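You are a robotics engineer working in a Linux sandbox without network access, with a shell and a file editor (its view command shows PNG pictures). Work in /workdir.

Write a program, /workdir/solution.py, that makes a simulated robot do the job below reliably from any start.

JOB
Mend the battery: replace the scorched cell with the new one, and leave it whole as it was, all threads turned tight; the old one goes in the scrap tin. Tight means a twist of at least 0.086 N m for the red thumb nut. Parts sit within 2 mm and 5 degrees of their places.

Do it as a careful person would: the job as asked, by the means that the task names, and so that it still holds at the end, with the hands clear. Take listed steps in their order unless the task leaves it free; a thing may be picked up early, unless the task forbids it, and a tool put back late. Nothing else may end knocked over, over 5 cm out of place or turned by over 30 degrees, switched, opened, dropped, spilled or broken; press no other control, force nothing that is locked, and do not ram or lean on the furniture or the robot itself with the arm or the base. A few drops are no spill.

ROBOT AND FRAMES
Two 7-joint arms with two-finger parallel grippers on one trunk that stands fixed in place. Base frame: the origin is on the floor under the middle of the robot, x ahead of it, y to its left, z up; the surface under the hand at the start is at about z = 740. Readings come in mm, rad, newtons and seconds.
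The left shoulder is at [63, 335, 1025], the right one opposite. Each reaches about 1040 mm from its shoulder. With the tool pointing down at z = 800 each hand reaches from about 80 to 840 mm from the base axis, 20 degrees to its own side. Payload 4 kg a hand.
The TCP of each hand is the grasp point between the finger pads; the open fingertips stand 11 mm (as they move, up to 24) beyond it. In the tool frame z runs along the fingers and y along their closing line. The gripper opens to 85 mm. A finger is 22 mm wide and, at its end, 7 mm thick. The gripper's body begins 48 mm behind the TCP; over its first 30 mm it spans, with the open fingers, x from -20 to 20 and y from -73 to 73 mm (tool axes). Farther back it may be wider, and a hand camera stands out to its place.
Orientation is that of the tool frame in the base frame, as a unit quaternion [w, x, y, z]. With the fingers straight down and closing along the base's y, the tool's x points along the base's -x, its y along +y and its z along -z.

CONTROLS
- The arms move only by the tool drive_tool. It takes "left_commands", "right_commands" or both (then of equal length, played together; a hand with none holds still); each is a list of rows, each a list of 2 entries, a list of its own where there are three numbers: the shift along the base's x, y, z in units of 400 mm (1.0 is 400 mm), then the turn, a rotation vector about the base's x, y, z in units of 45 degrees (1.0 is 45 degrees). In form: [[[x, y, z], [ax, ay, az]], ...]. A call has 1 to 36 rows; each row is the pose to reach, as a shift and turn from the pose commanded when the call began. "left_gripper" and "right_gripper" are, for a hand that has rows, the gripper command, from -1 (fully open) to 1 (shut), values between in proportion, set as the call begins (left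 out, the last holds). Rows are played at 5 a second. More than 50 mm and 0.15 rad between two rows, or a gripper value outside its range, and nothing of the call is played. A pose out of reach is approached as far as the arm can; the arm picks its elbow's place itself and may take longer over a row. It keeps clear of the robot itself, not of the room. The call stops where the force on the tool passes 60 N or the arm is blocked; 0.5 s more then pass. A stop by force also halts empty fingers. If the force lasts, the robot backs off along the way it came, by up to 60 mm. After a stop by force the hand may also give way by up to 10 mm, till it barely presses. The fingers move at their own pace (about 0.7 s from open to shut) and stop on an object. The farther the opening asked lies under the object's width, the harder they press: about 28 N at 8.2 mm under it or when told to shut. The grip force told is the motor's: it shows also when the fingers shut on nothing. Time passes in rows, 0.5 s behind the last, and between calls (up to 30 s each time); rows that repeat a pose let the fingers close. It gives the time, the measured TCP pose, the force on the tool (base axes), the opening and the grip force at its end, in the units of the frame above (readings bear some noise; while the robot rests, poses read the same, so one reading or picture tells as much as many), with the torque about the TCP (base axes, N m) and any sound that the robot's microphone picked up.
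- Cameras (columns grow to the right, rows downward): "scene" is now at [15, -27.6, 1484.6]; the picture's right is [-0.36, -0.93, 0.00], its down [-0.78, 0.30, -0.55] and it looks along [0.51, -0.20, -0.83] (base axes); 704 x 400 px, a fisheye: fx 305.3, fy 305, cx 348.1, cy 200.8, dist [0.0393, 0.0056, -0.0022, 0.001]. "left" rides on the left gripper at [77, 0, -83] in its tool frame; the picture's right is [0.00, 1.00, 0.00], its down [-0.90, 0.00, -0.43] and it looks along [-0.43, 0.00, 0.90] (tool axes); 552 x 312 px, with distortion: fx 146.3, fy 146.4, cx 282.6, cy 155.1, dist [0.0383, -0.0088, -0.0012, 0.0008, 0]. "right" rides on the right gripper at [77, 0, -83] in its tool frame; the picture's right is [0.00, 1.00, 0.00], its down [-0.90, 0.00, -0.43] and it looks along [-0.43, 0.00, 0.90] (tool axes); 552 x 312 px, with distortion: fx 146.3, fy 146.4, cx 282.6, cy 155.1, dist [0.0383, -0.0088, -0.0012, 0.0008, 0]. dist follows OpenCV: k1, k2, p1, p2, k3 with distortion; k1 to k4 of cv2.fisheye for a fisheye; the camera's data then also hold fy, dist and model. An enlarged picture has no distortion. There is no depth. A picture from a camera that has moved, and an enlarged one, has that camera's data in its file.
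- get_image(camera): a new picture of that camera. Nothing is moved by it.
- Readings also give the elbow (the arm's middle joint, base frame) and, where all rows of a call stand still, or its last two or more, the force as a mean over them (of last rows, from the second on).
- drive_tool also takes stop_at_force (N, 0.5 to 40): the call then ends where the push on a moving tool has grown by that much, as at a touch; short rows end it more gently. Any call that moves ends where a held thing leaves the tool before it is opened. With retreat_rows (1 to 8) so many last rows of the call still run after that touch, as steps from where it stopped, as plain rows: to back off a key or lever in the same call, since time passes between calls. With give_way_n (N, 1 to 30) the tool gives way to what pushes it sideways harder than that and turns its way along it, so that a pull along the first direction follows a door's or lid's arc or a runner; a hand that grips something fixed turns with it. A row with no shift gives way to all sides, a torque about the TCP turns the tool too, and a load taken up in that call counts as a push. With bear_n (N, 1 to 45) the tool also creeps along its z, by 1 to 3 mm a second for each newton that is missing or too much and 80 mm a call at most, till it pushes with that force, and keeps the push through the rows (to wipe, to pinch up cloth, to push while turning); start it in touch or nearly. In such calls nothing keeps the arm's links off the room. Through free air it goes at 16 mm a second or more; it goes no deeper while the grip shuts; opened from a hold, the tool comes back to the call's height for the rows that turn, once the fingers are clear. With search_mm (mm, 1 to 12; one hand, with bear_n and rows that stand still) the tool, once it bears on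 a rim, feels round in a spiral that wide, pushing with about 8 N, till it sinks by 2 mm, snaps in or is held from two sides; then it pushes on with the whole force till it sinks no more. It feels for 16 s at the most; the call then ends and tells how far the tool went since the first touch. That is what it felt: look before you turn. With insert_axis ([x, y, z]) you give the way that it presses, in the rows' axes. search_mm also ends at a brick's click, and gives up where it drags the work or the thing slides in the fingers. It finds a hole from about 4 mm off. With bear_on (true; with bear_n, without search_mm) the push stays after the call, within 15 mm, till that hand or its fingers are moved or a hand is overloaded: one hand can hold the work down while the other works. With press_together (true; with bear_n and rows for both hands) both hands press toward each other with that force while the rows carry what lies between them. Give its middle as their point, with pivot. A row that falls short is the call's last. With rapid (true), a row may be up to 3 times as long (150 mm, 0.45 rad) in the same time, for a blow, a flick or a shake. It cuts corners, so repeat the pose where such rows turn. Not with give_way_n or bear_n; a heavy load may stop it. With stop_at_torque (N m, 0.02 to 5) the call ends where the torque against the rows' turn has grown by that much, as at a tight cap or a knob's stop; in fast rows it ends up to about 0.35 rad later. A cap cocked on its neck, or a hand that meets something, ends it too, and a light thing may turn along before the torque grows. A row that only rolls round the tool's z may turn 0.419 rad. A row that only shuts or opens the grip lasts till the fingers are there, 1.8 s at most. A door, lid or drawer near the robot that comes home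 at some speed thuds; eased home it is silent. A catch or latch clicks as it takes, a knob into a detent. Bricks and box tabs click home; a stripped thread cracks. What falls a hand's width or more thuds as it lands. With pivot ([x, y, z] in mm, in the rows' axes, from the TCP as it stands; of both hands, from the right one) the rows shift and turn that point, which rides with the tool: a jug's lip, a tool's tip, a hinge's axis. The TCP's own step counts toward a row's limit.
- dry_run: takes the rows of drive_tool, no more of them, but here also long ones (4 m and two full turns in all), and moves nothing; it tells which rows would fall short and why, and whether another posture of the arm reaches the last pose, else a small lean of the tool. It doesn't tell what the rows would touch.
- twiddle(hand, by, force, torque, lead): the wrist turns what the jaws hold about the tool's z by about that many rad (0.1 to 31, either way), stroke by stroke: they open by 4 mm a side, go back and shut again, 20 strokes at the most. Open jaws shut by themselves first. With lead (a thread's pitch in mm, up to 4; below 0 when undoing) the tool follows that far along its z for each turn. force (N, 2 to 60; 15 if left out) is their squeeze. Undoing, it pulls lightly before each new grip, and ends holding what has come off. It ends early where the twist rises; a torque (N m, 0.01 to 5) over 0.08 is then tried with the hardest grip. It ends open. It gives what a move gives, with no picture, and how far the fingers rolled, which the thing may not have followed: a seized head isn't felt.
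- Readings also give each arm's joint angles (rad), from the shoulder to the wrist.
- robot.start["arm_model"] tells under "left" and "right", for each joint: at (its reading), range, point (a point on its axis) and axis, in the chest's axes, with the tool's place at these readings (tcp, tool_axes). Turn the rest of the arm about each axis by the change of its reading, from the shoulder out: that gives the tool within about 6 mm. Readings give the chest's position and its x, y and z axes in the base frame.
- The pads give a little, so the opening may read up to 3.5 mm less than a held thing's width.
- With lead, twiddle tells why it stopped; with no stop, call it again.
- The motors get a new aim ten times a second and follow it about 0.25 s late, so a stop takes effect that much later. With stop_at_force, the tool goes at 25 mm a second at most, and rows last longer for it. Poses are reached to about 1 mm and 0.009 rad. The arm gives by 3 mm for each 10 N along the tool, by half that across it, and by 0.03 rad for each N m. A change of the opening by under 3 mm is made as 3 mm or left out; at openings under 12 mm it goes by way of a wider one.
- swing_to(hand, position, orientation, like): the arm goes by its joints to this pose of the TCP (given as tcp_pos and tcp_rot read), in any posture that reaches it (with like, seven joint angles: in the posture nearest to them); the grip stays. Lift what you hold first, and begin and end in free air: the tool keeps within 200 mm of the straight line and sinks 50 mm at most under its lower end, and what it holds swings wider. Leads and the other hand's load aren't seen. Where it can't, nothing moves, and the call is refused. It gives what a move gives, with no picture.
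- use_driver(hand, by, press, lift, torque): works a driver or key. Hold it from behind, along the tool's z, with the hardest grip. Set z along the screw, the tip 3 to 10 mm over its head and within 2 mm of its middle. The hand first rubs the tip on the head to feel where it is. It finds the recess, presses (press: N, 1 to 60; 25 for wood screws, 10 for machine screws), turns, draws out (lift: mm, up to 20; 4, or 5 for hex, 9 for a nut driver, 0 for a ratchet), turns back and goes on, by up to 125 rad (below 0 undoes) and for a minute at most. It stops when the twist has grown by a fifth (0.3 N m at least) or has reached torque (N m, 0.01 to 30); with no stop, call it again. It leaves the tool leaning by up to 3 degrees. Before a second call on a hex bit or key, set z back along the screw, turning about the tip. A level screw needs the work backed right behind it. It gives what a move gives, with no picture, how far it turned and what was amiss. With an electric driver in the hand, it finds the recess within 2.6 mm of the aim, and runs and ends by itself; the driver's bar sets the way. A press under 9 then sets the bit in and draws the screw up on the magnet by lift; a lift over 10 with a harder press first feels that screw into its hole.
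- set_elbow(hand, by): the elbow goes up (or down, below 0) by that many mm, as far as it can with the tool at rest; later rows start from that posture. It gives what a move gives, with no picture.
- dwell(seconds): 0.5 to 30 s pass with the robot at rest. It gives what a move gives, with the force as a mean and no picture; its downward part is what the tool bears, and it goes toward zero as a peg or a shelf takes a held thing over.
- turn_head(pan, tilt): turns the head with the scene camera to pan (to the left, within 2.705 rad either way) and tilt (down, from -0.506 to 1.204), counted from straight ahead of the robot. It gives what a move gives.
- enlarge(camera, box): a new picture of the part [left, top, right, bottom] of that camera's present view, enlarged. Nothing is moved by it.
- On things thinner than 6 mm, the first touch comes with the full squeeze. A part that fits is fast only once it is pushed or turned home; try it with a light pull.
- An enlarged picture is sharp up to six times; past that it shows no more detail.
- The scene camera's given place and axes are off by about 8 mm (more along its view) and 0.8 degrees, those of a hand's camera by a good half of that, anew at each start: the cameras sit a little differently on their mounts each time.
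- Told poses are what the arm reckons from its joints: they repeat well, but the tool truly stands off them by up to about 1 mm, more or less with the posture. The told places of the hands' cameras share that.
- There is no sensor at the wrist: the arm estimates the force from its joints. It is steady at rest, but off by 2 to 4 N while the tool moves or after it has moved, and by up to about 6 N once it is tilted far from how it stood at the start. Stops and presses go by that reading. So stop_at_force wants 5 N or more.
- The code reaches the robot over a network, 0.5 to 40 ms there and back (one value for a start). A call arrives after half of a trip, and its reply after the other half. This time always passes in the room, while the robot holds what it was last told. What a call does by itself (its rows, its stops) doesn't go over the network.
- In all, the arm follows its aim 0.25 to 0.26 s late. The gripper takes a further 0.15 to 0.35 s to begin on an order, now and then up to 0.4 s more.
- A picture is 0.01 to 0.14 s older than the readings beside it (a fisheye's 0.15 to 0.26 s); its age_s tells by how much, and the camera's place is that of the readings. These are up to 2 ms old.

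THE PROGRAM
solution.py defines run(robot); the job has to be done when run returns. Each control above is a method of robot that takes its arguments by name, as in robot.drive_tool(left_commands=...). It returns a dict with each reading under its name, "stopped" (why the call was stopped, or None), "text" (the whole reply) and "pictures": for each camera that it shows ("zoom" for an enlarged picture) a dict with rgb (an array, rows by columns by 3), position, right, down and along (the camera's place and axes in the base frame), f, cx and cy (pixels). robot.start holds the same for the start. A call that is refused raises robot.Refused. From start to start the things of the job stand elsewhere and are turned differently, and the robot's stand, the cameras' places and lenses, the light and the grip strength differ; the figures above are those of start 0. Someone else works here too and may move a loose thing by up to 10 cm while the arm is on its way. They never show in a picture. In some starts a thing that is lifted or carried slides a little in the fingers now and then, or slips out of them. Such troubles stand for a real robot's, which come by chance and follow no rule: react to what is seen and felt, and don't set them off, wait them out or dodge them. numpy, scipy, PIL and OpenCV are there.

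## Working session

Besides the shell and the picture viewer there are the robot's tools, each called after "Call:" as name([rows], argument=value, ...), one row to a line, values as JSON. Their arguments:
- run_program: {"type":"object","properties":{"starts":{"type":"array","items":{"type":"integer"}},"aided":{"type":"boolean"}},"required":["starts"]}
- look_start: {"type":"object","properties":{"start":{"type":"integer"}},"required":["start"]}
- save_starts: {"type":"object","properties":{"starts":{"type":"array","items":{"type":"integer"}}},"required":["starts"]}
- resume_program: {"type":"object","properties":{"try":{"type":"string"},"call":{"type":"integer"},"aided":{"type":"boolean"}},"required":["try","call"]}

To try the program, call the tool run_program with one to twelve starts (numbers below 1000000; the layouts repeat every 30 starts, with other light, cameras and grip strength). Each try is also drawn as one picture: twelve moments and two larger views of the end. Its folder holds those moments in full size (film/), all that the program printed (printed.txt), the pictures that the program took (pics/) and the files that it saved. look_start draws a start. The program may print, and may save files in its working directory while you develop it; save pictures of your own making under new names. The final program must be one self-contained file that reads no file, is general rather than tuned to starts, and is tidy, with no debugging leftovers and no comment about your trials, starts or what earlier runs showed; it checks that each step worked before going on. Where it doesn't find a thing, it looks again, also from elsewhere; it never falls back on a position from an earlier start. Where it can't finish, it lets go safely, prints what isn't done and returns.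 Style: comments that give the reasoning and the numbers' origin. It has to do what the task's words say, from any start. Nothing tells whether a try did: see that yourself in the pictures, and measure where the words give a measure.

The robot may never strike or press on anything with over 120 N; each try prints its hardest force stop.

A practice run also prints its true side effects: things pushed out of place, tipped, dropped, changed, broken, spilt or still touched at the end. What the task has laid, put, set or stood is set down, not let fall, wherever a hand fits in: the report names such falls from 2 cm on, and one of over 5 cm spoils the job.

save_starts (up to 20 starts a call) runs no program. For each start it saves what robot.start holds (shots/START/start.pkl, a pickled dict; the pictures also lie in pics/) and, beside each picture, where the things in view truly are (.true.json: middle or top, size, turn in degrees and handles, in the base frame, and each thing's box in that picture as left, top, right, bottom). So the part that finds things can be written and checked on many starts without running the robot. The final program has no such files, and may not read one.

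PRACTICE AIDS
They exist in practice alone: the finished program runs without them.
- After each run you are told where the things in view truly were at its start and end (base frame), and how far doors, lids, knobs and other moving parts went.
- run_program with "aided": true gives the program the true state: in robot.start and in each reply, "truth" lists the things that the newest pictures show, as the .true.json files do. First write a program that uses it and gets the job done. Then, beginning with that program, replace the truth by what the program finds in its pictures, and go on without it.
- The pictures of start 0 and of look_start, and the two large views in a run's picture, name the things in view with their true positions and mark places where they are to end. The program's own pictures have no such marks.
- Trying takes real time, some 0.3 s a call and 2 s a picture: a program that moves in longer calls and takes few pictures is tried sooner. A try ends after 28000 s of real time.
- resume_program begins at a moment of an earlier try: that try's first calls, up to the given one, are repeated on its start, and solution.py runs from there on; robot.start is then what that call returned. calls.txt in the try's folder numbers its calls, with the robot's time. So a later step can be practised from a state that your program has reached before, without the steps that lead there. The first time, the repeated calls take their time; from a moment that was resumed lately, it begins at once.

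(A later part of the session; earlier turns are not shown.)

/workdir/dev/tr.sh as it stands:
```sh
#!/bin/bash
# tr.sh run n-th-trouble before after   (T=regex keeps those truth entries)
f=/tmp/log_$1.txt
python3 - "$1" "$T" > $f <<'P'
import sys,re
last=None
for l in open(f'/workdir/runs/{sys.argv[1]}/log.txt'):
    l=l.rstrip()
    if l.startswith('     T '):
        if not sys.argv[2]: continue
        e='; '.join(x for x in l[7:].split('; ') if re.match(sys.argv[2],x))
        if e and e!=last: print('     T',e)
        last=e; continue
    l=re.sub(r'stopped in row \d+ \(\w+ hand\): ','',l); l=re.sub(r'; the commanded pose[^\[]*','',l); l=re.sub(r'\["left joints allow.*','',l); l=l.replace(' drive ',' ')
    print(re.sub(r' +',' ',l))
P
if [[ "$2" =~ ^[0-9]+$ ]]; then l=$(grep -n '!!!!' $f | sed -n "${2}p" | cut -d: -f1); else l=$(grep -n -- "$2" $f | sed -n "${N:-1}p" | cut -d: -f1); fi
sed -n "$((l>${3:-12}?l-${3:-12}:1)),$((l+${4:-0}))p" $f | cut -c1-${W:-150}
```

```bash
cd /workdir; cat src/f_steps.py
```

```text
# ---------------------------------------------------------------- the job

LEANING = (0.76, 0.82, -0.19, 1.68, 1.04, -0.38, -0.57)     # the left arm's posture at the case, elbow up
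RIM = (73.5, 40.5)  # the middle of the case's walls, from its centre
MISSES = ((0, 0), (0, 0), (1, 0), (-1, 0), (0, 1), (0, -1))         # offsets for a part that won't go over a stud


class Job(Hands):
    """The steps of the repair. Each can be run again after a Trouble and goes on from what is."""

    def __init__(self, robot):
        super().__init__(robot)
        self.refused = robot.Refused
        self.bracing = None         # the left hand's way back, while it holds the case
        self.rest_joints = self.left.joints

    def begin(self):
        """Find the closed case, and learn from it how the camera truly sits on the hand."""
        self.left.go(LEFT_REST)
        self.rest_joints = self.left.joints
        self.right.go(hand_down(450, -450, 1020, self.right.pose.yaw))
        self.survey()
        for guess in self.bench.search(LID, RIM_Z, {})[:1 + self.attempt]:
            views = []
            for ahead, z, yaw in ((0, 930, 90), (0, 845, 180), (55, 845, 90), (-55, 845, 90), (0, 845, 0)):
                self.right.go(hand_down(guess.at[0] + ahead, guess.at[1], z, yaw))
                self.mind_elbow()
                views.append(self.look(guess(LID.points), 30))
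                if len(views) == 1:
                    guess, quality = fit(LID, guess, views, FLAT, 14)
                    if quality < 0.2:
                        break
            else:
                mount, lid, error = fit_mount(views, guess)
                if error < 0.3 and min(agreement(LID, lid, [view]) for view in views) > 0.4:
                    self.eye.mount = mount
                    self.things[CASE] = lid.raised(BOARD_Z - RIM_Z)
                    return
        raise Trouble("the closed case was not found")

    def take_stock(self):
        """Nothing is opened before all that the job needs is found, and known as in the way."""
        self.survey()
        self.find(TIN)
        self.find(NEW_CELL)

    # ------------------------------------------------ nuts

    def sweep(self, nut):
        """The range of the wrist for a stroke: up to a half turn, in which the camera stays clear."""
        heights = self.bench.heights({})
        clear = {angle for angle in range(-150, 161, 10)
                 if headroom(heights, wound(nut, LID_TOP_Z + NUTS[0].grip, angle), 30) > 0}
        for span in (180, 150, 120, 90, 60, 30):
            for low in sorted(clear, key=lambda angle: abs(angle + span / 2 + 20)):
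                if clear.issuperset(range(low, low + span + 1, 10)):
                    return low, low + span
        raise Trouble("there is no room to turn the nut")

    def saw_on_stud(self, part, pose):
        """Shift the case to where a nut or its stud was seen."""
        self.things[CASE] = self.things[CASE].shifted((pose.at - self.seat(part).at) * [1, 1, 0])

    def centre_on(self, part, angle, home):
        """Set the open fingers round a nut on its stud. Off its middle they drag the loose case a
        little with each stroke, so they are set a trifle toward where it stood at first (`home`)."""
        nut = self.seat(part)
        tool = wound(nut, nut.at[2] + part.grip, angle)
        if apart(tool, self.right.pose) > 4 or self.right.pose.at[2] > tool.at[2] + 4:
            self.reach_down(tool, 32)
        else:
            if self.right.opening < 28:
                self.right.fingers(32)
            if abs(self.right.turn_to(tool)) > 5:
                self.right.roll(self.right.turn_to(tool))
        nut, quality = fit(part, nut, [self.eye.look(nut(part.points), 8)], FLAT, 4)
        if quality < 0.4 or apart(nut, tool) > 5:
            raise Trouble(f"the {part.name} is not between the fingers")
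        self.saw_on_stud(part, nut)
        self.right.move(wound(nut.shifted(np.clip(0.1 * (home.at - nut.at), -0.5, 0.5)), tool.at[2], angle))

    def undo(self, part, degrees):
        """Undo a nut by strokes of the wrist, that far from tight, and grip it."""
        home = self.seat(part)
        low, high = self.sweep(home)
        if self.undone[part] >= degrees:
            self.centre_on(part, high, home)
        while self.undone[part] < degrees:
            self.centre_on(part, low, home)
            self.right.fingers(12)
            if abs(self.right.opening - part.width) > 3:
                raise Trouble(f"the fingers did not close on the {part.name}")
            self.right.roll(high - low, PITCH * (high - low) / 360)
            self.undone[part] += high - low
        self.grip(part, self.seat(part), part.width)

    def thread_holds(self, part):
        """Lift the gripped nut by 16 and see what fits the picture better: a lid that has stayed, or
        one that has come along, level or tipping about the far end. If so, it is set down again."""
        start, around = self.right.pose, self.seat(part)(box((-45, 45), (-45, 45), (0,)))
        lid, quality = fit(LID, self.seat(LID), [self.look(around)], FLAT, 4)
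        if quality < 0.4:
            raise Trouble("the case has moved")
        self.right.move(start.raised(16), stride=2)
        view, rise, stud = self.look(around), self.right.pose.at[2] - start.at[2], STUDS[NUTS.index(part)]
        tips = np.linspace(0, -np.sign(stud) * np.degrees(rise / (abs(stud) + LID.size[0] / 2)), 3)
        lifted = [lid * Pose([stud, 0, rise], about([0, 1, 0], tip)) * Pose.flat(-stud, 0, 0, 0) for tip in tips]
        stayed, *came = (agreement(LID, pose, [view], play=1) for pose in (lid, *lifted))       # the joints' play
        if max(came) > stayed:
            self.right.feel(start)
        return max(came) > stayed

    def unscrew(self, part):
        """Turn a nut off its stud and lift it."""
        nut = self.inspect(part, self.seat(part))
        if not nut:
            raise Trouble(f"the {part.name} is not on its stud")
        self.saw_on_stud(part, nut)
        for beyond in range(100, 1500, 180):
            self.undo(part, THREAD + beyond)
            if not self.thread_holds(part):
                self.fitted.discard(part)
                return self.rise()
            self.let_go()
        raise Trouble(f"the {part.name} does not come off")

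    def start_nut(self, part):
        """Set a nut on its stud and catch the thread; it is let go only once that holds."""
        self.pick_up(part)
        for miss in MISSES:
            self.find(CASE)
            self.undone[part] = THREAD
            low, high = self.sweep(self.seat(part))
            self.travel(wound(self.seat(part), SAFE_Z, high))
            self.check_grasp()
            # The lid has play on the studs, so the stud itself is the mark.
            stud = Pose.flat(*self.seat(part).at[:2], STUD_Z, 0)
            stud, quality = fit(STUD, stud, [self.look(stud(STUD.points), 8)], FLAT, 3)
            if quality > 0.5:
                self.saw_on_stud(part, stud)
            nut = Pose.flat(*self.seat(part).at + [*miss, 0], (self.right.pose * self.grasp).yaw)
            if abs(self.lower(nut, approach=4)) < 3.5:
                self.right.roll(low - high, -1.0)
                if self.thread_holds(part):
                    self.undone[part] -= high - low
                    self.let_go()
                    self.fitted.add(part)
                    return
        raise Trouble(f"the {part.name} does not catch its thread")

    def screw_on(self, part):
        if part in self.fitted:
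            self.find(CASE)
        else:
            self.start_nut(part)
        self.tighten(part)

    def tighten(self, part):
        """Twiddle till the twist holds twice. 0.13 and 0.16 N m are well over the 0.086 asked for,
        and under the 0.2 at which the loose case would turn along."""
        home = self.seat(part)
        low, high = self.sweep(home)
        rises = 0
        for _ in range(int(self.undone[part] / (high - low)) + 6):
            stroke = 17 if rises else high - low - 5
            self.centre_on(part, high, home)
            self.right.call("twiddle", by=float(np.radians(stroke)), lead=PITCH, torque=0.16 if rises else 0.13)
            rises = rises + 1 if "rose to the torque" in self.right.stopped else 0
            if not rises:
                self.undone[part] -= stroke
            elif rises == 2 and self.undone[part] < THREAD / 3:
                self.undone[part] = 0
                return self.rise()
            elif rises == 2:
                self.unscrew(part)
                raise Trouble(f"the {part.name} binds before it is down")
        raise Trouble(f"the {part.name} does not get tight")

    # ------------------------------------------------ lid and bar

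    def take_off(self, part):
        """Take a nut, the lid or the bar off the case and park it on the board."""
        if part not in self.fitted:
            return
        self.survey()
        self.find(CASE)
        place = self.parking(part)
        if part in NUTS:
            self.unscrew(part)
        else:
            self.pick(part, self.seat(part))
        self.put_down(place)

    def put_on(self, part):
        """Lower the bar or the lid over the studs; only with both in their holes does it get down."""
        if part in self.fitted:
            return
        self.pick_up(part)
        for miss in MISSES:
            self.find(CASE)
            seat = self.seat(part)
            self.travel(part.hand(seat))
            self.check_grasp()
            # With one hole over its stud it would tip, and be too high by half the stud.
            stud = STUD_Z - seat.at[2]
            if abs(self.lower(seat * Pose.flat(*miss, 0, 0), approach=stud + 3)) < stud / 3:
                self.let_go()
                self.fitted.add(part)
                return self.rise()
        raise Trouble(f"the {part.name} does not go over the studs")

    # ------------------------------------------------ cells

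    def find_slot(self):
        """The scorched cell is the one that is not blue; the new one has to lie the same way round."""
        case, view = self.find(CASE), self.close_views[0]
        slots = [Pose.flat(along, 0, CELL_Z - BOARD_Z, 90) for along in SLOTS]
        blue = [colours(view.along_top(case * slot, -18, 18))["blue"].mean() for slot in slots]
        if np.sum(np.array(blue) > 0.4) != len(SLOTS) - 1:
            raise Trouble("it is not plain which cell is scorched")
        self.slot = case.inverse() * view.red_end_first(case * slots[np.argmin(blue)])

    def holds(self):
        """Poses and openings for the left hand, best first. A fingertip lies on each of two rims at
        the case's left end, across it or across a corner; the hand leans far out, to leave the
        room above to the right hand."""
        case, heights = self.things[CASE], self.bench.heights({})
        along = min(-42, self.slot.at[0] - 22)
        holds = []
        for skew in (-60, -45, -30, -12, 12, 30, 45, 60):
            sine, cosine, side = abs(np.sin(np.radians(skew))), np.cos(np.radians(skew)), np.sign(skew)
            chord = min(2 * RIM[1] / cosine, (RIM[0] + along) / sine)
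            middle = case([along - sine * chord / 2, side * (cosine * chord / 2 - RIM[1]), RIM_Z - BOARD_Z])
            opening, heading = chord - 4.4, case.yaw + 180 + skew       # the pads' middles over the rims
            for lean in (55, 65, 45):
                axes = hand_down(0, 0, 0, heading).axes @ about([0, 1, 0], lean)
                tool = Pose(middle + axes @ [11, 0, 2 - tip_reach(opening)], axes)
                # With the elbow up, the hand can come from headings up to 130.
                cost = abs(heading - 105) + abs(skew) / 2 + abs(lean - 55) + 3 * max(heading - 125, 0)
                cost += 3 * max(30 - spare_reach("left", tool), 0) + 10 * max(5 - headroom(heights, tool, opening), 0)
                holds.append((cost, len(holds), tool, opening))
        return [hold[2:] for hold in sorted(holds)]

    def brace(self):
        """The clips hold a cell harder than the case weighs, so the left hand bears on the case."""
        for tool, opening in self.holds()[self.attempt:]:
            try:
                self.left.swing(tool.shifted(40 * UP - 60 * tool.axes[:, 2]), like=LEANING)
                break
            except self.refused:
                continue
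        else:
            raise Trouble("the left hand cannot get to the case")
        self.bracing = self.left.pose
        self.left.go(tool.raised(12), opening)
        if self.left.feel(tool.raised(-12)) or abs(self.left.pose.at[2] - tool.at[2] - 1) > 4:
            raise Trouble("the left hand did not find the case's rim")
        self.left.move(self.left.pose.raised(-8))       # the arm gives, and so bears on with about 9 N

    def unbrace(self):
        if self.bracing:
            self.left.move(self.left.pose.raised(24))
            self.left.move(self.bracing.raised(30))
            self.left.swing(LEFT_REST, like=self.rest_joints)
            self.bracing = None

    def pull_out(self, part, high=0.0):
        """Take a cell out of the slot, where it lies that much too high."""
        self.travel(Pose([*self.seat(part).at[:2], SAFE_Z + 25], self.cell_hand().axes), 27)
        self.brace()
        case, quality = fit(CASE, self.things[CASE], [self.look(self.things[CASE](CASE.points), 10)], FLAT, 8)
        if quality > 0.5:
            self.things[CASE] = case
        self.pick(part, self.seat(part).raised(high), self.cell_hand().raised(high))
        self.unbrace()

    def lies_in_tin(self):
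        """Whether the scorched cell's red cap shows inside the tin."""
        tin = self.find(TIN)
        rgb, seen = from_above(self.close_views, BOARD_Z + 15)
        inside = seen & (outside_by(GRID, tin, TIN.size - 8) == 0)
        return np.sum(colours(rgb)["red"] & inside) * CELL_MM ** 2 > 40      # the cap shows 10 by 18

    def scrap_old_cell(self):
        if OLD_CELL in self.fitted:
            self.find(TIN)
            self.find_slot()
            self.pull_out(OLD_CELL)
        elif self.lies_in_tin():
            return
        else:
            self.pick_up(OLD_CELL, self.attempt - 1)
        tin, heights = self.find(TIN), self.bench.heights({})
        place = max((tin * Pose.flat(0, 0, 4 - OLD_CELL.foot, turn) for turn in (0, 180)),      # its floor is 4 up
                    key=lambda pose: 10 * min(headroom(heights, pose * self.grasp.inverse(), 27), 0)
                    - abs(wind(pose * self.grasp.inverse())) / 100)
        if self.lower(place, approach=8) > 15:      # on the rim it would be 18; less is a slide in the fingers
            raise Trouble("the scorched cell did not get to the tin's floor")
        self.let_go()
        self.things[OLD_CELL] = place
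        if not self.lies_in_tin():
            raise Trouble("the scorched cell is not in the tin")

    def cell_hand(self):
        """The tool at the slot, the way round that suits the wrist."""
        return min((OLD_CELL.hand(self.seat(OLD_CELL) * turn) for turn in (Pose.flat(0, 0, 0, 0), HALF_TURN)),
                   key=lambda tool: abs(wind(tool)))

    def fit_new_cell(self):
        if NEW_CELL not in self.fitted:
            self.survey()
            self.pick_up(NEW_CELL, self.attempt)
            if abs(self.grasp.axes[0, 0]) < 0.9 or abs(self.grasp.at[0]) > 8 \
                    or abs(wind(self.seat(NEW_CELL) * self.grasp.inverse())) > 150:
                self.put_down(self.parking(NEW_CELL, self.grasp))       # this grip would not do in the case
                self.pick_up(NEW_CELL)
            self.travel(self.seat(NEW_CELL) * self.grasp.inverse())
            self.find(CASE)
            # The clips snap at 10 N. On the case's wall it would be 27 too high; less may be a slide.
            if not -4 < self.lower(self.seat(NEW_CELL), approach=22, guard=22) < 15:
                raise Trouble("the new cell does not go into its clips")
            self.let_go()
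            self.fitted.add(NEW_CELL)
        high = self.press_home()
        if high > 2.5:
            self.find(CASE)
            self.pull_out(NEW_CELL, high)
            raise Trouble("the new cell does not sit in its clips")
        if high < -2.5:
            self.forget(NEW_CELL)
            self.astray.add(NEW_CELL)
            raise Trouble("the new cell is not in the slot")

    def press_home(self):
        """Press on the new cell at both clips with the shut fingertips; gives how much too high it is."""
        self.rise()
        heights = []
        for along in (-14, 14, -14):        # the first place again, for a cell that rocks
            tool = self.cell_hand().shifted(along * self.seat(NEW_CELL).axes[:, 0])
            tool.at[2] = CELL_Z + NEW_CELL.top + tip_reach(0)
            self.right.go(tool.raised(25), 0)
            self.right.feel(tool.raised(-14), guard=18)
            heights.append(self.right.pose.at[2] - tool.at[2])
            self.right.go(tool.raised(25))
        return max(heights[1:], key=abs)

    # ------------------------------------------------ when a step goes wrong, and the end

    def note_fall(self):
        """What has slipped out is looked for under the hand. A cell that falls over its slot is
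        caught by the clips, and is pulled or pressed from there."""
        part, pose = self.held, self.right.pose * self.grasp
        self.held = self.grasp = None
        if part in CELLS and apart(pose, self.seat(part)) < 6:
            self.fitted.add(part)
            return
        level = self.seat(part).at[2] + 3 if self.over_case(pose) else self.bench.ground(pose) - part.foot
        self.things[part] = Pose.flat(*pose.at[:2], level, pose.yaw)
        self.fitted.discard(part)
        self.astray.add(part)

    def fetch(self, part):
        """Take up a fallen part. A nut that sits on its stud may be in the thread; it is tried with a
        pull first, since at the very mouth of the thread it would jam if it were turned back."""
        self.survey()
        if part in NUTS and apart(self.find(part), self.seat(part)) < 2.5:
            self.forget(part)
            self.fitted.add(part)
            self.undone[part] = THREAD + 100
            self.unscrew(part)
        else:
            self.pick_up(part, self.attempt - 1)

    def free_hands(self):
        """Take both hands off the work, and park what is held or has fallen. A fallen cell is left
        to its own step, which takes it however it lies."""
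        if self.held and not self.right.holds:
            self.note_fall()
        if self.held in self.fitted:
            self.let_go()
        if not self.held and self.right.pose.at[2] < SAFE_Z - 3:
            self.right.fingers(max(self.right.opening, 27))
        self.rise()
        self.unbrace()
        for part in self.astray - set(CELLS):
            self.fetch(part)
        if self.held:
            self.put_down(self.parking(self.held, self.grasp))

    def finish(self):
        place = self.bench.board if self.bench else self.right.pose
        self.travel(hand_down(*place.at[:2], 1020, 90), 85)

    def steps(self):
        return ([("find the battery", self.begin), ("find the tin and the new cell", self.take_stock)]
                + [(f"take off the {part.name}", partial(self.take_off, part)) for part in (*NUTS, LID, BAR)]
                + [("put the scorched cell in the tin", self.scrap_old_cell), ("fit the new cell", self.fit_new_cell)]
                + [(f"put on the {part.name}", partial(self.put_on, part)) for part in (BAR, LID)]
                + [(f"screw on the {part.name}", partial(self.screw_on, part)) for part in NUTS]
                + [("take the hands clear", self.finish)])

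    def carry_out(self, name, step):
        """Try a step till it works. A picture that shows nothing of use ends in a ValueError."""
        for self.attempt in range(ATTEMPTS):
            try:
                self.free_hands()
                step()
                return True
            except (Trouble, self.refused, ValueError) as trouble:
                print(f"{name}: {trouble}")
        return False


def run(robot):
    job = Job(robot)
    steps = job.steps()
    while steps and job.carry_out(*steps[0]):
        steps.pop(0)
    if steps:
        job.astray.clear()
        job.carry_out("let go", job.finish)
        print("Not done:", "; ".join(name for name, _ in steps))
    else:
        print("The battery is mended.")
```

```bash
cd /workdir; cat dev/wrap.py | head -150; dev/tr.sh 029_start6 1 14 6
```

```text
# ================================================================ development logging only
import pickle as _pk, time as _time, traceback as _tb
np.set_printoptions(precision=1, suppress=True, linewidth=200)
_LOG = open('log.txt', 'w', buffering=1)
def _log(*a): print(*a, file=_LOG)
_S = dict(n=RESUME['call'] if RESUME else 0, truth={}, fits=[], t=0, seen={})
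_ALL = {p.name: p for p in (BOARD, CASE, STUD, TIN, LID, BAR, *NUTS, *CELLS)}
_TRUE = {'case': 'battery case', 'lid': 'battery case lid', 'clamp bar': 'white clamp bar', 'scrap tin': 'scrap tin', 'new cell': 'cell',
         'scorched cell': 'scorched cell', 'left nut': 'red thumb nut', 'right nut': 'red thumb nut', 'board': 'green kit board'}
def _P(p): return '%.1f %.1f %.1f y%.1f t%.1f' % (*p.at, p.yaw, p.tilt)
class _Proxy:
    def __init__(s, r): s._r = r; s.start = r.start; s.Refused = r.Refused
    def __getattr__(s, name):
        def call(**kw):
            _S['n'] += 1
            try: r = getattr(s._r, name)(**kw)
            except s.Refused as e:
                _log('!!!! REFUSED', _S['n'], name, e); _S['n'] -= 1; raise
            if r.get('truth'):
                _S['truth'] = [t for t in r['truth'] if 'centre' in t and t['name'] in _TRUE.values()]
                _log('     T', '; '.join('%s %d %d %d y%d t%d' % (t['name'].split()[-1] if t['name'] != 'scorched cell' else 'old', *t['centre'], t['yaw'], t['tilt']) for t in _S['truth'] if 'board' not in t['name']))
            if 'right_tcp_pos' in r:
                h = kw.get('hand') or ('left' if 'left_commands' in kw else 'right')
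                p = Pose(r[h + '_tcp_pos'], Rotation.from_quat(np.roll(r[h + '_tcp_rot'], -1)).as_matrix())
                extra = [l[:110] for l in r['text'].split('\n') if not l.startswith(('left_', 'right_', 'chest', 'head', 'time', 'right joints', 'left joints', 'stopped'))]
                _S['t'] = r['time']
                _log('%4d' % _S['n'], '%.0fs' % r['time'], h[0], name[:5], _P(p), 'w%.1f' % r[h + '_grip_width'], 'F', np.array(r[h + '_wrist_force']), 'j7 %.0f' % np.degrees(r[h + '_joint angles'][6]),
                     'ey %.0f' % r[h + '_elbow'][1], 'g%s' % kw['stop_at_force'] if 'stop_at_force' in kw else '', ('STOP ' + r['stopped'].replace('the force on the tool changed by as much as was asked', 'force')[:100]) if r['stopped'] else '', extra or '')
            return r
        return call
_look0 = Eye.look
def _look(self, *a, **k):
    v = _look0(self, *a, **k); v.call = _S['n']; v.mount0 = self.mount; return v
Eye.look = _look
_fit0 = fit
def fit(part, guess, views, slack, span):
    pose, q = _fit0(part, guess, views, slack, span)
    d = guess.inverse() * pose
    _log('     fit', part.name, [v.call for v in views], _P(pose), 'd', d.at, 'q%.2f' % q)
    _S['fits'].append(dict(part=part.name, guess=(guess.at, guess.axes), pose=(pose.at, pose.axes), q=q, slack=slack, span=span,
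                           views=[(v.call, v.tool.at, v.tool.axes, v.opening, v.mount0, v.hiding) for v in views]))
    return pose, q
_fm0 = fit_mount
def fit_mount(views, lid):
    m, l, e = _fm0(views, lid); _log('     mount', m[:3], np.degrees(m[3:]), _P(l), 'err %.2f' % e, ['%.2f' % agreement(LID, l, [v]) for v in views]); return m, l, e
_ag0 = agreement
def agreement(part, pose, views, play=0.0):
    q = _ag0(part, pose, views, play)
    if play: _log('     agree %.2f' % q)
    return q
def _trace(cls, name):
    f = getattr(cls, name)
    def g(self, *a, **k):
        _log('  >', name, *[x.name if isinstance(x, Part) else _P(x) if isinstance(x, Pose) else x for x in a])
        try: r = f(self, *a, **k)
        except Trouble as e:
            if not hasattr(e, 'told'): e.told = 1; _log('!!!! TROUBLE', _S['n'], name, e)
            raise
        if r is not None: _log('  <', name, _P(r) if isinstance(r, Pose) else r)
        if name == 'pick' and getattr(self, 'probe', None): _log('     PROBE', *self.probe); self.probe = None
        if name == 'lower': _log('     off', (self.right.pose * self.grasp).at - a[0].at)
        if name == 'check_grasp': _log('     grasp', self.grasp.at, np.degrees(Rotation.from_matrix(self.grasp.axes @ np.diag([1, -1, -1.])).as_rotvec()))
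        return r
    setattr(cls, name, g)
for _n in 'survey find check_grasp pick lower parking put_down'.split(): _trace(Hands, _n)
for _n in 'undo unscrew thread_holds start_nut tighten find_slot brace lies_in_tin note_fall press_home'.split(): _trace(Job, _n)
_steps0 = Job.steps
def _steps(self):
    out = []
    for i, (name, step) in enumerate(_steps0(self)):
        def g(i=i, name=name, step=step):
            attempt = self.attempt
            _log('====', i, name, 'attempt', attempt, 'call', _S['n'], 't', _S['t'])
            if not attempt:
                L = lambda p: (p.at.tolist(), p.axes.tolist())
                _pk.dump(dict(step=i, call=_S['n'], things={p.name: L(q) for p, q in self.things.items()}, fitted=[p.name for p in self.fitted],
                              slot=self.slot and L(self.slot), mount=self.eye.mount.tolist()), open('state%d.pkl' % i, 'wb'))
            try: step()
            except Trouble as e:
                if not hasattr(e, 'told'): _log('!!!! TROUBLE', _S['n'], name, e)
                raise
            finally: _pk.dump(_S['fits'], open('fits.pkl', 'wb'))
        out.append((name, g))
    if RESUME:
        self.things = {_ALL[n]: Pose(*q) for n, q in RESUME['things'].items()}; self.fitted = {_ALL[n] for n in RESUME['fitted']}
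        self.slot = RESUME['slot'] and Pose(*RESUME['slot']); self.eye.mount = np.array(RESUME['mount']); self.survey()
        out = out[RESUME['step']:]
    return out[:UNTIL]
Job.steps = _steps
_run0 = run
def run(robot):
    try: _run0(_Proxy(robot))
    except Exception:
        _log(_tb.format_exc()); raise

def force_slips(*plan):
    """plan: (part name, nth grip of it, mode, value): 'lift' mm over the grip height, or 'carry' share of the first long level move"""
    plan = list(plan); grips = {}; st = {}
    grip0, move0 = Hands.grip, Arm.move
    def grip(self, part, pose, width):
        grip0(self, part, pose, width); grips[part.name] = grips.get(part.name, 0) + 1
        st.clear()
        for p in plan:
            if p[0] == part.name and p[1] == grips[part.name]: st.update(p=p, z=self.right.pose.at[2])
    def move(self, goal, opening=None, stride=35.0, **o):
        if st and self.side == 'right' and self.holds:
            _, _, mode, v = st['p']; at = None
            if mode == 'lift' and goal.at[2] > st['z'] + v - 0.5: at = Pose([*goal.at[:2], st['z'] + v], goal.axes)
            if mode == 'carry' and apart(goal, self.pose) > 40:
                w = self.way(goal, 5); at = w[min(int(v * len(w)), len(w) - 1)]
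            if at:
                st.clear(); move0(self, at, None, stride, **o); _log('#### FORCED SLIP', _S['n'])
                w = self.opening; self.fingers(w + 4); self.fingers(0)
                raise Trouble("it slipped out of the fingers (forced)")
        move0(self, goal, opening, stride, **o)
    Hands.grip, Arm.move = grip, move

def slip_plans(*plans):
    """the plan is chosen by the start's head pan"""
    global run
    run1 = run
    def run(robot):
        k = int(abs(robot.start['right_tcp_pos'][0]) * 10 + abs(robot.start['right_tcp_pos'][1]) * 10) % len(plans)
        print('plan', k, plans[k]); force_slips(*plans[k]); run1(robot)
 106 179s r 472.0 -501.1 817.7 y21.6 t0.1 w32.3 F [-0.4 -0.6 -1.5] j7 -102 ey -311
 fit left nut [107] 473.9 -500.1 791.4 y-82.6 t0.0 d [-0.1 1.2 0. ] q0.86
 108 180s r 473.6 -500.4 816.2 y22.1 t0.1 w32.3 F [-0.3 -0.2 -0.7] j7 -102 ey -311
 109 181s r 473.6 -500.4 817.4 y22.1 t0.1 w21.1 F [0.3 0. 0.6] j7 -102 ey -311
 110 185s r 473.8 -500.4 817.7 y-157.6 t0.3 w21.1 F [-0.9 -1.4 3. ] j7 39 ey -445
 111 186s r 473.6 -500.2 817.4 y-157.6 t0.3 w32.3 F [-0.6 -1.2 0.5] j7 39 ey -445
 112 190s r 473.8 -499.9 817.3 y21.8 t0.2 w32.3 F [-0.3 0.2 -0.3] j7 -102 ey -311
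 fit left nut [113] 475.3 -499.9 791.8 y-82.6 t0.0 d [-0. 1.4 0. ] q0.83
 114 191s r 474.7 -500.8 817.3 y22.3 t0.3 w32.3 F [-0.3 0.4 1.1] j7 -102 ey -312
 115 193s r 474.6 -500.8 817.3 y22.3 t0.3 w21.1 F [-0.3 0.4 1.1] j7 -102 ey -312
 116 197s r 474.6 -500.2 817.8 y-157.5 t0.2 w21.1 F [ 0.6 -0.7 -0.3] j7 39 ey -446
 117 198s r 474.6 -500.2 817.8 y-157.6 t0.2 w21.1 F [ 0.6 -0.6 -0.3] j7 39 ey -446
 > thread_holds left nut
 fit lid [118] 483.8 -564.4 783.0 y-81.2 t0.0 d [3.1 0.2 0. ] q0.29
!!!! TROUBLE 118 thread_holds the case has moved
 119 199s r 474.6 -500.2 817.8 y-157.6 t0.2 w29.7 F [ 0.7 -0.5 -0.3] j7 39 ey -445
 120 200s r 474.6 -500.2 817.8 y-157.6 t0.2 w29.7 F [ 0.6 -0.5 -0.3] j7 39 ey -445
 121 201s r 474.4 -500.5 855.9 y-157.6 t0.2 w29.7 F [-1. -0.3 0. ] j7 40 ey -437
==== 2 take off the left nut attempt 1 call 121 t 200.9
 > survey
 122 205s r 526.7 -429.0 1020.1 y89.8 t0.1 w84.7 F [-1.7 0.3 -0.3] j7 -71 ey -333
```

```bash
cd /workdir; grep -h "agree" runs/029*/log.txt | head -80; grep -h PROBE runs/029*/log.txt | awk '{print}' | sort -k3 | cut -c1-130 | head -100
```

```text
     agree 0.97
     agree 0.21
     agree 0.23
     agree 0.23
     agree 0.77
     agree 0.10
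     agree 0.03
     agree 0.06
     agree 0.98
     agree 0.12
     agree 0.00
     agree 0.05
     agree 0.97
     agree 0.42
     agree 0.38
     agree 0.49
     agree 0.98
     agree 0.03
     agree 0.03
     agree 0.05
     agree 0.97
     agree 0.18
     agree 0.21
     agree 0.23
     agree 0.89
     agree 0.13
     agree 0.13
     agree 0.12
     agree 0.95
     agree 0.18
     agree 0.13
     agree 0.15
     agree 0.95
     agree 0.00
     agree 0.00
     agree 0.34
     agree 0.98
     agree 0.00
     agree 0.00
     agree 0.00
     agree 0.94
     agree 0.23
     agree 0.20
     agree 0.47
     agree 0.89
     agree 0.00
     agree 0.03
     agree 0.15
     agree 0.98
     agree 0.20
     agree 0.04
     agree 0.12
     agree 0.97
     agree 0.00
     agree 0.00
     agree 0.10
     agree 1.00
     agree 0.00
     agree 0.00
     agree 0.00
     agree 0.88
     agree 0.00
     agree 0.15
     agree 0.24
     agree 0.15
     agree 1.00
     agree 0.63
     agree 0.45
     agree 0.17
     agree 0.97
     agree 1.00
     agree 0.77
     agree 0.94
     agree 0.00
     agree 0.00
     agree 0.42
     agree 0.98
     agree 0.00
     agree 0.00
     agree 0.00
     PROBE lid 0.47 True [0.1 0.1 0. ]
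     PROBE lid 0.68 True [ 0.2 -0.   0. ]
     PROBE lid 0.8 True [-0.5 -0.6  0. ]
     PROBE lid 0.86 True [-0.4 -0.3  0. ]
     PROBE lid 0.87 True [0.3 0.2 0. ]
     PROBE lid 0.88 True [ 0.1 -0.   0. ]
     PROBE lid 0.91 True [-0.  -0.4  0. ]
     PROBE lid 0.94 True [0.1 0.1 0. ]
     PROBE clamp bar 0.65 True [-0.   0.1  0. ]
     PROBE clamp bar 0.86 True [-0.9  0.   0. ]
     PROBE clamp bar 0.86 True [0.1 0.1 0. ]
     PROBE clamp bar 0.86 True [1.1 0.3 0. ]
     PROBE clamp bar 0.89 True [-0.8  0.1 -0. ]
     PROBE clamp bar 0.95 True [-0.1 -0.2  0. ]
     PROBE clamp bar 0.96 True [-0.6  0.   0. ]
     PROBE clamp bar 0.98 True [-0.2  0.2  0. ]
     PROBE clamp bar 0.99 True [-0.2 -0.5  0. ]
     PROBE clamp bar 0.99 True [-0.4  0.2  0. ]
     PROBE clamp bar 1.0 True [-0.1  0.   0. ]
     PROBE clamp bar 1.0 True [-0.2 -0.1  0. ]
     PROBE clamp bar 1.0 True [0.1 0.2 0. ]
     PROBE new cell 0.42 True [-0.4 -0.1  0. ]
     PROBE new cell 0.72 True [-0.3  0.4  0. ]
     PROBE new cell 0.72 True [-1.2  0.2  0. ]
     PROBE new cell 0.74 True [-0.9 -0.3  0. ]
     PROBE new cell 0.75 True [-0.7  0.4  0. ]
     PROBE new cell 0.76 True [-1.  -0.1 -0. ]
     PROBE new cell 0.76 True [1.9 0.9 0. ]
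     PROBE new cell 0.77 True [-0.1  0.3  0. ]
     PROBE new cell 0.78 True [-0.2  0.2  0. ]
     PROBE left nut 0.47 True [0.3 0.  0. ]
     PROBE right nut 0.48 True [-1.3 -0.5  0. ]
     PROBE left nut 0.75 True [ 0.2 -0.1  0. ]
     PROBE left nut 0.78 True [ 0.7 -0.4  0. ]
     PROBE right nut 0.78 True [-0.2 -0.1  0. ]
     PROBE right nut 0.79 True [ 0.4 -0.2  0. ]
     PROBE right nut 0.83 True [-0.1  0.8  0. ]
     PROBE left nut 0.85 True [-0.3 -0.1  0. ]
     PROBE left nut 0.86 True [ 0. -0.  0.]
     PROBE right nut 0.88 True [-0.1 -0.   0. ]
```

```bash
cd /workdir; cat dev/rep.py; T='case|lid' dev/tr.sh 029_start6 1 75 40 | grep -E "T |fit|====|!!!!|>" | head -90; ls runs/029_start6 runs/029_start6/pics | head -40
```

```text
import pickle, sys, time, glob, json, re, os
for _f in sorted(glob.glob('/workdir/src/[a-c]_*.py')): exec(open(_f).read())
np.set_printoptions(precision=2,suppress=True,linewidth=200)
ALL={p.name:p for p in (BOARD,CASE,STUD,TIN,LID,BAR,*NUTS,*CELLS)}
_M={}
def picfile(run,call):
    if run not in _M:
        calls=[int(l.split()[0]) for l in open(f'/workdir/runs/{run}/calls.txt') if l.split() and l.split()[-1] in('enlarge','get_image')]
        files=sorted((f for f in glob.glob(f'/workdir/runs/{run}/pics/*.png') if not os.path.basename(f).startswith('000')),key=lambda f:int(os.path.basename(f).split('_')[0]))
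        _M[run]=dict(zip(calls[::-1],files[::-1]))
    return _M[run][call]
def view(run,rec):
    call,at,axes,opening,mount,hiding=rec
    f=picfile(run,call); p=json.load(open(f[:-3]+'json')); p['rgb']=cv2.imread(f)[:,:,::-1]
    v=View(p,Pose(at,axes),opening,mount); v.hiding=hiding; v.call=call; return v
def fits(pattern,part,test=lambda d:True):
    for f in sorted(glob.glob(f'/workdir/runs/{pattern}/fits.pkl')):
        run=f.split('/')[-2]
        for d in pickle.load(open(f,'rb')):
            if part in d['part'] and test(d):
                yield dict(d,run=run,part=ALL[d['part']],guess=Pose(*d['guess']),pose=Pose(*d['pose']),views=[view(run,r) for r in d['views']])
def draw(v,items,text='',margin=1.5):
    im=v.rgb[:,:,::-1].clip(0,255).astype(np.uint8).copy()
    m=v.open_part(margin); cs,_=cv2.findContours((m<.5).astype(np.uint8),cv2.RETR_LIST,cv2.CHAIN_APPROX_NONE); cv2.drawContours(im,cs,-1,(255,0,255),1)
    for part,pose in items:
        e=find_edges(v,part,pose,1.2,margin)
        for u in v.project(outline(v,pose(part.points))[0]): cv2.circle(im,tuple(int(a) for a in u.round()),1,(255,255,0),-1)
        for u in e[2]: cv2.circle(im,tuple(int(a) for a in u.round()),1,(0,255,255),-1)
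    cv2.putText(im,text,(3,16),cv2.FONT_HERSHEY_SIMPLEX,0.55,(0,255,255),1)
    return im
def mont(ims,cols,scale=1,out='/workdir/v/a.png'):
    ims=[cv2.resize(cv2.resize(i,(552,312)),None,fx=scale,fy=scale,interpolation=cv2.INTER_AREA) for i in ims]
    while len(ims)%cols: ims.append(np.zeros_like(ims[0]))
    cv2.imwrite(out,np.vstack([np.hstack(ims[i:i+cols]) for i in range(0,len(ims),cols)]))
def show(F,cols=3,scale=0.85):
    mont([draw(d['views'][0],[(d['part'],d['pose'])],'%s %d q%.2f'%(d['run'],d['views'][0].call,d['q'])) for d in F],cols,scale)
_T={}
def truth(run,call,name,near=None):
    """latest truth entry logged up to the picture's call"""
    if run not in _T:
        rows=[];T=None;n=0
        for l in open(f'/workdir/runs/{run}/log.txt'):
            if l.startswith('     T '): rows.append([None,[e.split() for e in l[7:].strip().split('; ') if e]])
            m=re.match(r' *(\d+) \d+s ',l) or re.match(r' +fit .*?\[(?:\d+, )*(\d+)\]',l)
            if m:
                for r in rows[::-1]:
                    if r[0] is not None: break
                    r[0]=int(m.group(1))
        _T[run]=rows
    best=None
    for n,es in _T[run]:
        if n is None or n>call: break
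        c=[np.array([float(e[1]),float(e[2]),float(e[3]),float(e[4][1:]),float(e[5][1:])]) for e in es if e[0]==name]
        if c: best=min(c,key=lambda a:0 if near is None else np.linalg.norm(a[:2]-near[:2]))
    return best
 fit left nut [53] 466.1 -502.3 787.8 y-82.6 t0.0 d [-0.6 0.3 0. ] q0.81
     T case 472 -564 772 y-84 t0; lid 472 -564 797 y-84 t0
 fit left nut [59] 466.3 -501.8 788.2 y-82.6 t0.0 d [-0.5 0.2 0. ] q0.89
     T case 473 -563 772 y-84 t0; lid 473 -563 797 y-84 t0
 fit left nut [65] 467.1 -501.3 788.6 y-82.6 t0.0 d [-0.4 0.8 0. ] q0.86
     T case 473 -563 772 y-85 t0; lid 473 -563 797 y-85 t0
 fit left nut [71] 468.8 -501.1 789.0 y-82.6 t0.0 d [0. 1.8 0. ] q0.83
     T case 475 -563 772 y-86 t0; lid 475 -563 797 y-86 t0
 fit left nut [77] 470.5 -501.2 789.4 y-82.6 t0.0 d [0.3 1.6 0. ] q0.83
 fit left nut [83] 471.3 -500.9 789.8 y-82.6 t0.0 d [-0.2 0.9 0. ] q0.85
 fit left nut [89] 471.6 -501.0 790.2 y-82.6 t0.0 d [0.2 0.3 0. ] q0.85
 fit left nut [95] 471.7 -501.0 790.6 y-82.6 t0.0 d [-0. 0. 0.] q0.87
     T case 476 -563 772 y-87 t0; lid 476 -563 797 y-87 t0
 fit left nut [101] 472.7 -500.4 791.0 y-82.6 t0.0 d [-0.5 1.1 0. ] q0.82
     T case 476 -562 772 y-87 t0; lid 476 -562 797 y-87 t0
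 fit left nut [107] 473.9 -500.1 791.4 y-82.6 t0.0 d [-0.1 1.2 0. ] q0.86
     T case 477 -562 772 y-88 t0; lid 477 -562 797 y-88 t0
 fit left nut [113] 475.3 -499.9 791.8 y-82.6 t0.0 d [-0. 1.4 0. ] q0.83
 > thread_holds left nut
 fit lid [118] 483.8 -564.4 783.0 y-81.2 t0.0 d [3.1 0.2 0. ] q0.29
!!!! TROUBLE 118 thread_holds the case has moved
==== 2 take off the left nut attempt 1 call 121 t 200.9
 > survey
 fit board [123, 125] 526.2 -527.9 750.0 y-8.8 t0.0 d [0.2 0.2 0. ] q0.79
 > find case
 fit lid [127] 477.6 -561.9 783.0 y-87.8 t0.0 d [-0.3 -5.7 0. ] q0.73
 > parking left nut
 > unscrew left nut
 fit left nut [129] 475.0 -500.0 791.9 y-87.8 t0.0 d [ 0.1 -0.2 0. ] q0.79
 > undo left nut 2300
 fit left nut [133] 475.5 -500.4 791.9 y-87.8 t0.0 d [0.5 0.5 0. ] q0.71
 > thread_holds left nut
 fit lid [136] 477.3 -562.9 783.0 y-87.8 t0.0 d [ 0.5 -0.6 0. ] q1.00
 > put_down 562.0 -534.0 750.0 y-132.8 t0.0
 > lower 562.0 -534.0 750.0 y-132.8 t0.0
runs/029_start6:
calls.txt
film
film.png
fits.pkl
log.txt
pics
printed.txt
solution.py
state0.pkl
state1.pkl
state10.pkl
state11.pkl
state12.pkl
state2.pkl
state3.pkl
state4.pkl
state5.pkl
state6.pkl
state7.pkl
state8.pkl
state9.pkl

runs/029_start6/pics:
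000_left.json
000_left.png
000_right.json
000_right.png
000_scene.json
000_scene.png
001_right.json
001_right.png
006_zoom.json
006_zoom.png
008_zoom.json
008_zoom.png
010_zoom.json
010_zoom.png
013_zoom.json
013_zoom.png
```

```bash
cd /workdir; for r in runs/029*; do echo $r; cat $r/printed.txt | cut -c1-170; done
```

```text
runs/029_start11
plan 2 [('clamp bar', 1, 'carry', 0.15), ('new cell', 1, 'carry', 0.7), ('left nut', 2, 'lift', 20)]
take off the clamp bar: it slipped out of the fingers (forced)
fit the new cell: it slipped out of the fingers (forced)
fit the new cell: the new cell is no longer where it was seen
fit the new cell: the new cell was not found
fit the new cell: the new cell was not found
fit the new cell: the new cell is no longer where it was seen
Not done: fit the new cell; put on the clamp bar; put on the lid; screw on the left nut; screw on the right nut; take the hands clear
runs/029_start18
plan 1 [('left nut', 1, 'carry', 0.6), ('lid', 1, 'carry', 0.15), ('scorched cell', 1, 'carry', 0.3)]
take off the left nut: it slipped out of the fingers (forced)
take off the left nut: something is in the fingers' way
take off the left nut: something is in the fingers' way
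take off the left nut: something is in the fingers' way
take off the left nut: the left nut is no longer where it was seen
Not done: take off the left nut; take off the right nut; take off the lid; take off the clamp bar; put the scorched cell in the tin; fit the new cell; put on the clamp ba
runs/029_start2
plan 3 [('right nut', 1, 'lift', 38), ('lid', 2, 'carry', 0.5), ('left nut', 2, 'carry', 0.9)]
put on the lid: it slipped out of the fingers (forced)
put on the lid: it slipped out of the fingers
put on the lid: something is in the fingers' way
put on the lid: something is in the fingers' way
put on the lid: something is in the fingers' way
Not done: put on the lid; screw on the left nut; screw on the right nut; take the hands clear
runs/029_start25
plan 3 [('right nut', 1, 'lift', 38), ('lid', 2, 'carry', 0.5), ('left nut', 2, 'carry', 0.9)]
take off the right nut: it slipped out of the fingers (forced)
put on the lid: it slipped out of the fingers (forced)
put on the lid: something is in the fingers' way
put on the lid: something is in the fingers' way
put on the lid: something is in the fingers' way
put on the lid: something is in the fingers' way
Not done: put on the lid; screw on the left nut; screw on the right nut; take the hands clear
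runs/029_start28
plan 1 [('left nut', 1, 'carry', 0.6), ('lid', 1, 'carry', 0.15), ('scorched cell', 1, 'carry', 0.3)]
take off the left nut: it slipped out of the fingers (forced)
take off the lid: it slipped out of the fingers (forced)
take off the lid: something is in the fingers' way
take off the lid: something is in the fingers' way
take off the lid: something is in the fingers' way
take off the lid: something is in the fingers' way
Not done: take off the lid; take off the clamp bar; put the scorched cell in the tin; fit the new cell; put on the clamp bar; put on the lid; screw on the left nut; screw
runs/029_start4
plan 2 [('clamp bar', 1, 'carry', 0.15), ('new cell', 1, 'carry', 0.7), ('left nut', 2, 'lift', 20)]
take off the lid: it slipped out of the fingers
take off the clamp bar: it slipped out of the fingers (forced)
fit the new cell: it slipped out of the fingers (forced)
fit the new cell: the new cell was not found
fit the new cell: the new cell was not found
fit the new cell: the new cell was not found
fit the new cell: the new cell was not found
Not done: fit the new cell; put on the clamp bar; put on the lid; screw on the left nut; screw on the right nut; take the hands clear
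runs/029_start5
plan 1 [('left nut', 1, 'carry', 0.6), ('lid', 1, 'carry', 0.15), ('scorched cell', 1, 'carry', 0.3)]
take off the left nut: it slipped out of the fingers (forced)
take off the left nut: the left nut is no longer where it was seen
take off the lid: it slipped out of the fingers (forced)
put the scorched cell in the tin: it slipped out of the fingers (forced)
put the scorched cell in the tin: the scorched cell was not found
put the scorched cell in the tin: the scorched cell was not found
put the scorched cell in the tin: the scorched cell was not found
put the scorched cell in the tin: the scorched cell was not found
Not done: put the scorched cell in the tin; fit the new cell; put on the clamp bar; put on the lid; screw on the left nut; screw on the right nut; take the hands clear
runs/029_start6
plan 0 [('left nut', 1, 'lift', 16), ('right nut', 1, 'carry', 0.15), ('clamp bar', 2, 'carry', 0.9)]
take off the left nut: the case has moved
take off the right nut: the case has moved
take off the lid: it slipped out of the fingers
put on the clamp bar: it slipped out of the fingers (forced)
The battery is mended.
runs/029_start7
plan 0 [('left nut', 1, 'lift', 16), ('right nut', 1, 'carry', 0.15), ('clamp bar', 2, 'carry', 0.9)]
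take off the left nut: it slipped out of the fingers (forced)
take off the right nut: it slipped out of the fingers (forced)
take off the right nut: something is in the fingers' way
put on the clamp bar: it slipped out of the fingers (forced)
The battery is mended.
runs/029_start8
plan 0 [('left nut', 1, 'lift', 16), ('right nut', 1, 'carry', 0.15), ('clamp bar', 2, 'carry', 0.9)]
take off the left nut: it slipped out of the fingers (forced)
take off the right nut: it slipped out of the fingers (forced)
take off the right nut: the fingers did not close on the right nut
put on the clamp bar: it slipped out of the fingers (forced)
The battery is mended.
```

```bash
cd /workdir; for s in 5 18; do echo == $s; T='nut' dev/tr.sh 029_start$s "no longer where" 16 14; done
```

```text
== 5
 fit left nut [131] 413.4 -383.0 750.0 y-105.3 t0.0 d [-2.2 7.2 0. ] q0.48
 132 215s r 474.2 -402.5 855.9 y75.0 t0.2 w39.5 F [-1.4 0.2 -0.5] j7 -98 ey -385
 fit left nut [131, 133] 413.9 -379.7 745.8 y-104.9 t10.6 d [-3.3 -0.5 -4.2] q0.57
 < find 413.9 -379.7 745.8 y-104.9 t10.6
 > find left nut
 134 216s r 414.3 -383.4 856.2 y75.0 t0.1 w39.5 F [ 0.3 -1.4 -0.6] j7 -100 ey -371
 fit left nut [135] 413.7 -379.8 745.8 y-104.9 t10.6 d [ 0.1 -0.1 0. ] q0.53
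 136 218s r 482.2 -403.1 855.6 y75.0 t0.1 w39.5 F [-0.6 -2.2 0.6] j7 -98 ey -381
 fit left nut [135, 137] 413.7 -379.5 744.9 y-104.8 t10.1 d [-0.2 -0.1 -0.9] q0.55
 < find 413.7 -379.5 744.9 y-104.8 t10.1
 > pick left nut 413.7 -379.5 744.9 y-164.8 t0.0
 138 220s r 414.0 -379.6 856.7 y15.4 t0.4 w34.6 F [-0.1 -0.1 1.2] j7 -149 ey -334
     T nut 501 -426 756 y132 t180; nut 381 -500 793 y-77 t0
 139 224s r 413.1 -379.4 780.4 y14.9 t0.3 w34.6 F [-0.4 -0.9 0.5] j7 -147 ey -345 g9.0
 140 226s r 413.7 -378.9 772.7 y15.5 t0.3 w35.3 F [-1.6 0. 5.3] j7 -146 ey -345 g9.0
 fit left nut [141] 413.7 -379.5 744.9 y-164.8 t0.0 d [0. 0. 0.] q0.00
!!!! TROUBLE 141 pick the left nut is no longer where it was seen
 142 227s r 413.7 -379.0 772.7 y15.5 t0.3 w35.3 F [-1.7 0.1 5.4] j7 -146 ey -345
 143 228s r 414.4 -379.1 854.5 y15.4 t0.5 w34.6 F [0. 0.5 0.8] j7 -150 ey -334
 > survey
 144 231s r 382.5 -371.4 1019.4 y90.2 t0.3 w84.7 F [-2. -2.1 0.6] j7 -83 ey -339
 146 232s r 382.9 -511.7 1019.6 y89.9 t0.3 w84.7 F [-0.1 -0.3 0.6] j7 -58 ey -363
 fit board [145, 147] 422.9 -471.0 750.0 y-4.0 t0.0 d [ 0.1 -1.6 0. ] q0.81
 > find left nut
 148 235s r 415.4 -382.7 856.3 y75.2 t0.4 w40.2 F [ 0.1 -0.5 0.5] j7 -93 ey -349
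 fit left nut [149] 413.7 -379.5 744.9 y-104.8 t10.1 d [0. 0. 0.] q0.00
 fit left nut [149] 413.7 -379.5 750.0 y-104.8 t10.1 d [0. 0. 0.] q0.00
 > survey
 150 236s r 462.4 -371.4 1020.7 y89.8 t0.2 w85.0 F [-1. 0.6 1.1] j7 -84 ey -342
 152 238s r 463.3 -511.8 1019.3 y90.0 t0.2 w85.0 F [-1.3 -0.6 -0.5] j7 -63 ey -380
 fit board [151, 153] 423.0 -471.3 750.0 y-3.9 t0.0 d [ 0.8 -1.5 0. ] q0.76
== 18
 fit left nut [213] 511.0 -477.0 747.6 y177.3 t34.6 d [-0.4 0.2 0. ] q0.56
 214 295s r 521.4 -547.6 856.0 y-3.0 t0.2 w40.5 F [-0.1 0.9 1. ] j7 -141 ey -381
 fit left nut [213, 215] 510.2 -477.3 749.6 y178.8 t36.5 d [1.8 0.3 1.3] q0.41
 < find 510.2 -477.3 749.6 y178.8 t36.5
 > find left nut
 216 296s r 526.1 -477.9 856.4 y-1.6 t0.2 w40.5 F [-0.3 0.2 0. ] j7 -147 ey -340
 fit left nut [217] 510.2 -477.3 749.7 y178.8 t36.5 d [ 0. -0. -0.] q0.57
 218 297s r 524.1 -547.3 855.7 y-1.0 t0.2 w40.5 F [-0.2 0.7 1.5] j7 -139 ey -381
 fit left nut [217, 219] 510.0 -477.3 750.2 y178.9 t37.2 d [0.5 0. 0.3] q0.41
 < find 510.0 -477.3 750.2 y178.9 t37.2
 > pick left nut 510.0 -477.3 750.2 y-1.1 t0.0
 220 302s r 511.3 -483.8 856.5 y163.4 t0.1 w34.5 F [0.9 0.3 0.4] j7 -10 ey -460
 221 304s r 509.7 -477.8 856.7 y178.9 t0.2 w34.5 F [ 0.2 -0.3 -0.1] j7 3 ey -468
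 222 307s r 510.8 -476.6 785.6 y178.9 t0.2 w34.5 F [ 0.2 -0.6 1.6] j7 -1 ey -482 g9.0
 223 309s r 509.8 -477.7 775.9 y179.2 t0.4 w34.5 F [2.9 0.6 2.3] j7 -1 ey -482 g9.0
 fit left nut [224] 515.5 -477.3 750.2 y-1.1 t0.0 d [5.5 0.1 0. ] q0.46
!!!! TROUBLE 224 pick the left nut is no longer where it was seen
 225 310s r 509.9 -477.7 775.9 y179.2 t0.2 w34.5 F [1.7 0.3 1.5] j7 -1 ey -482
 226 311s r 509.5 -477.6 856.4 y179.2 t0.3 w34.5 F [0.7 0.4 1.4] j7 3 ey -467
 227 314s r 481.2 -483.1 1019.9 y89.8 t0.3 w85.2 F [-1.7 0.2 1. ] j7 -71 ey -389
```

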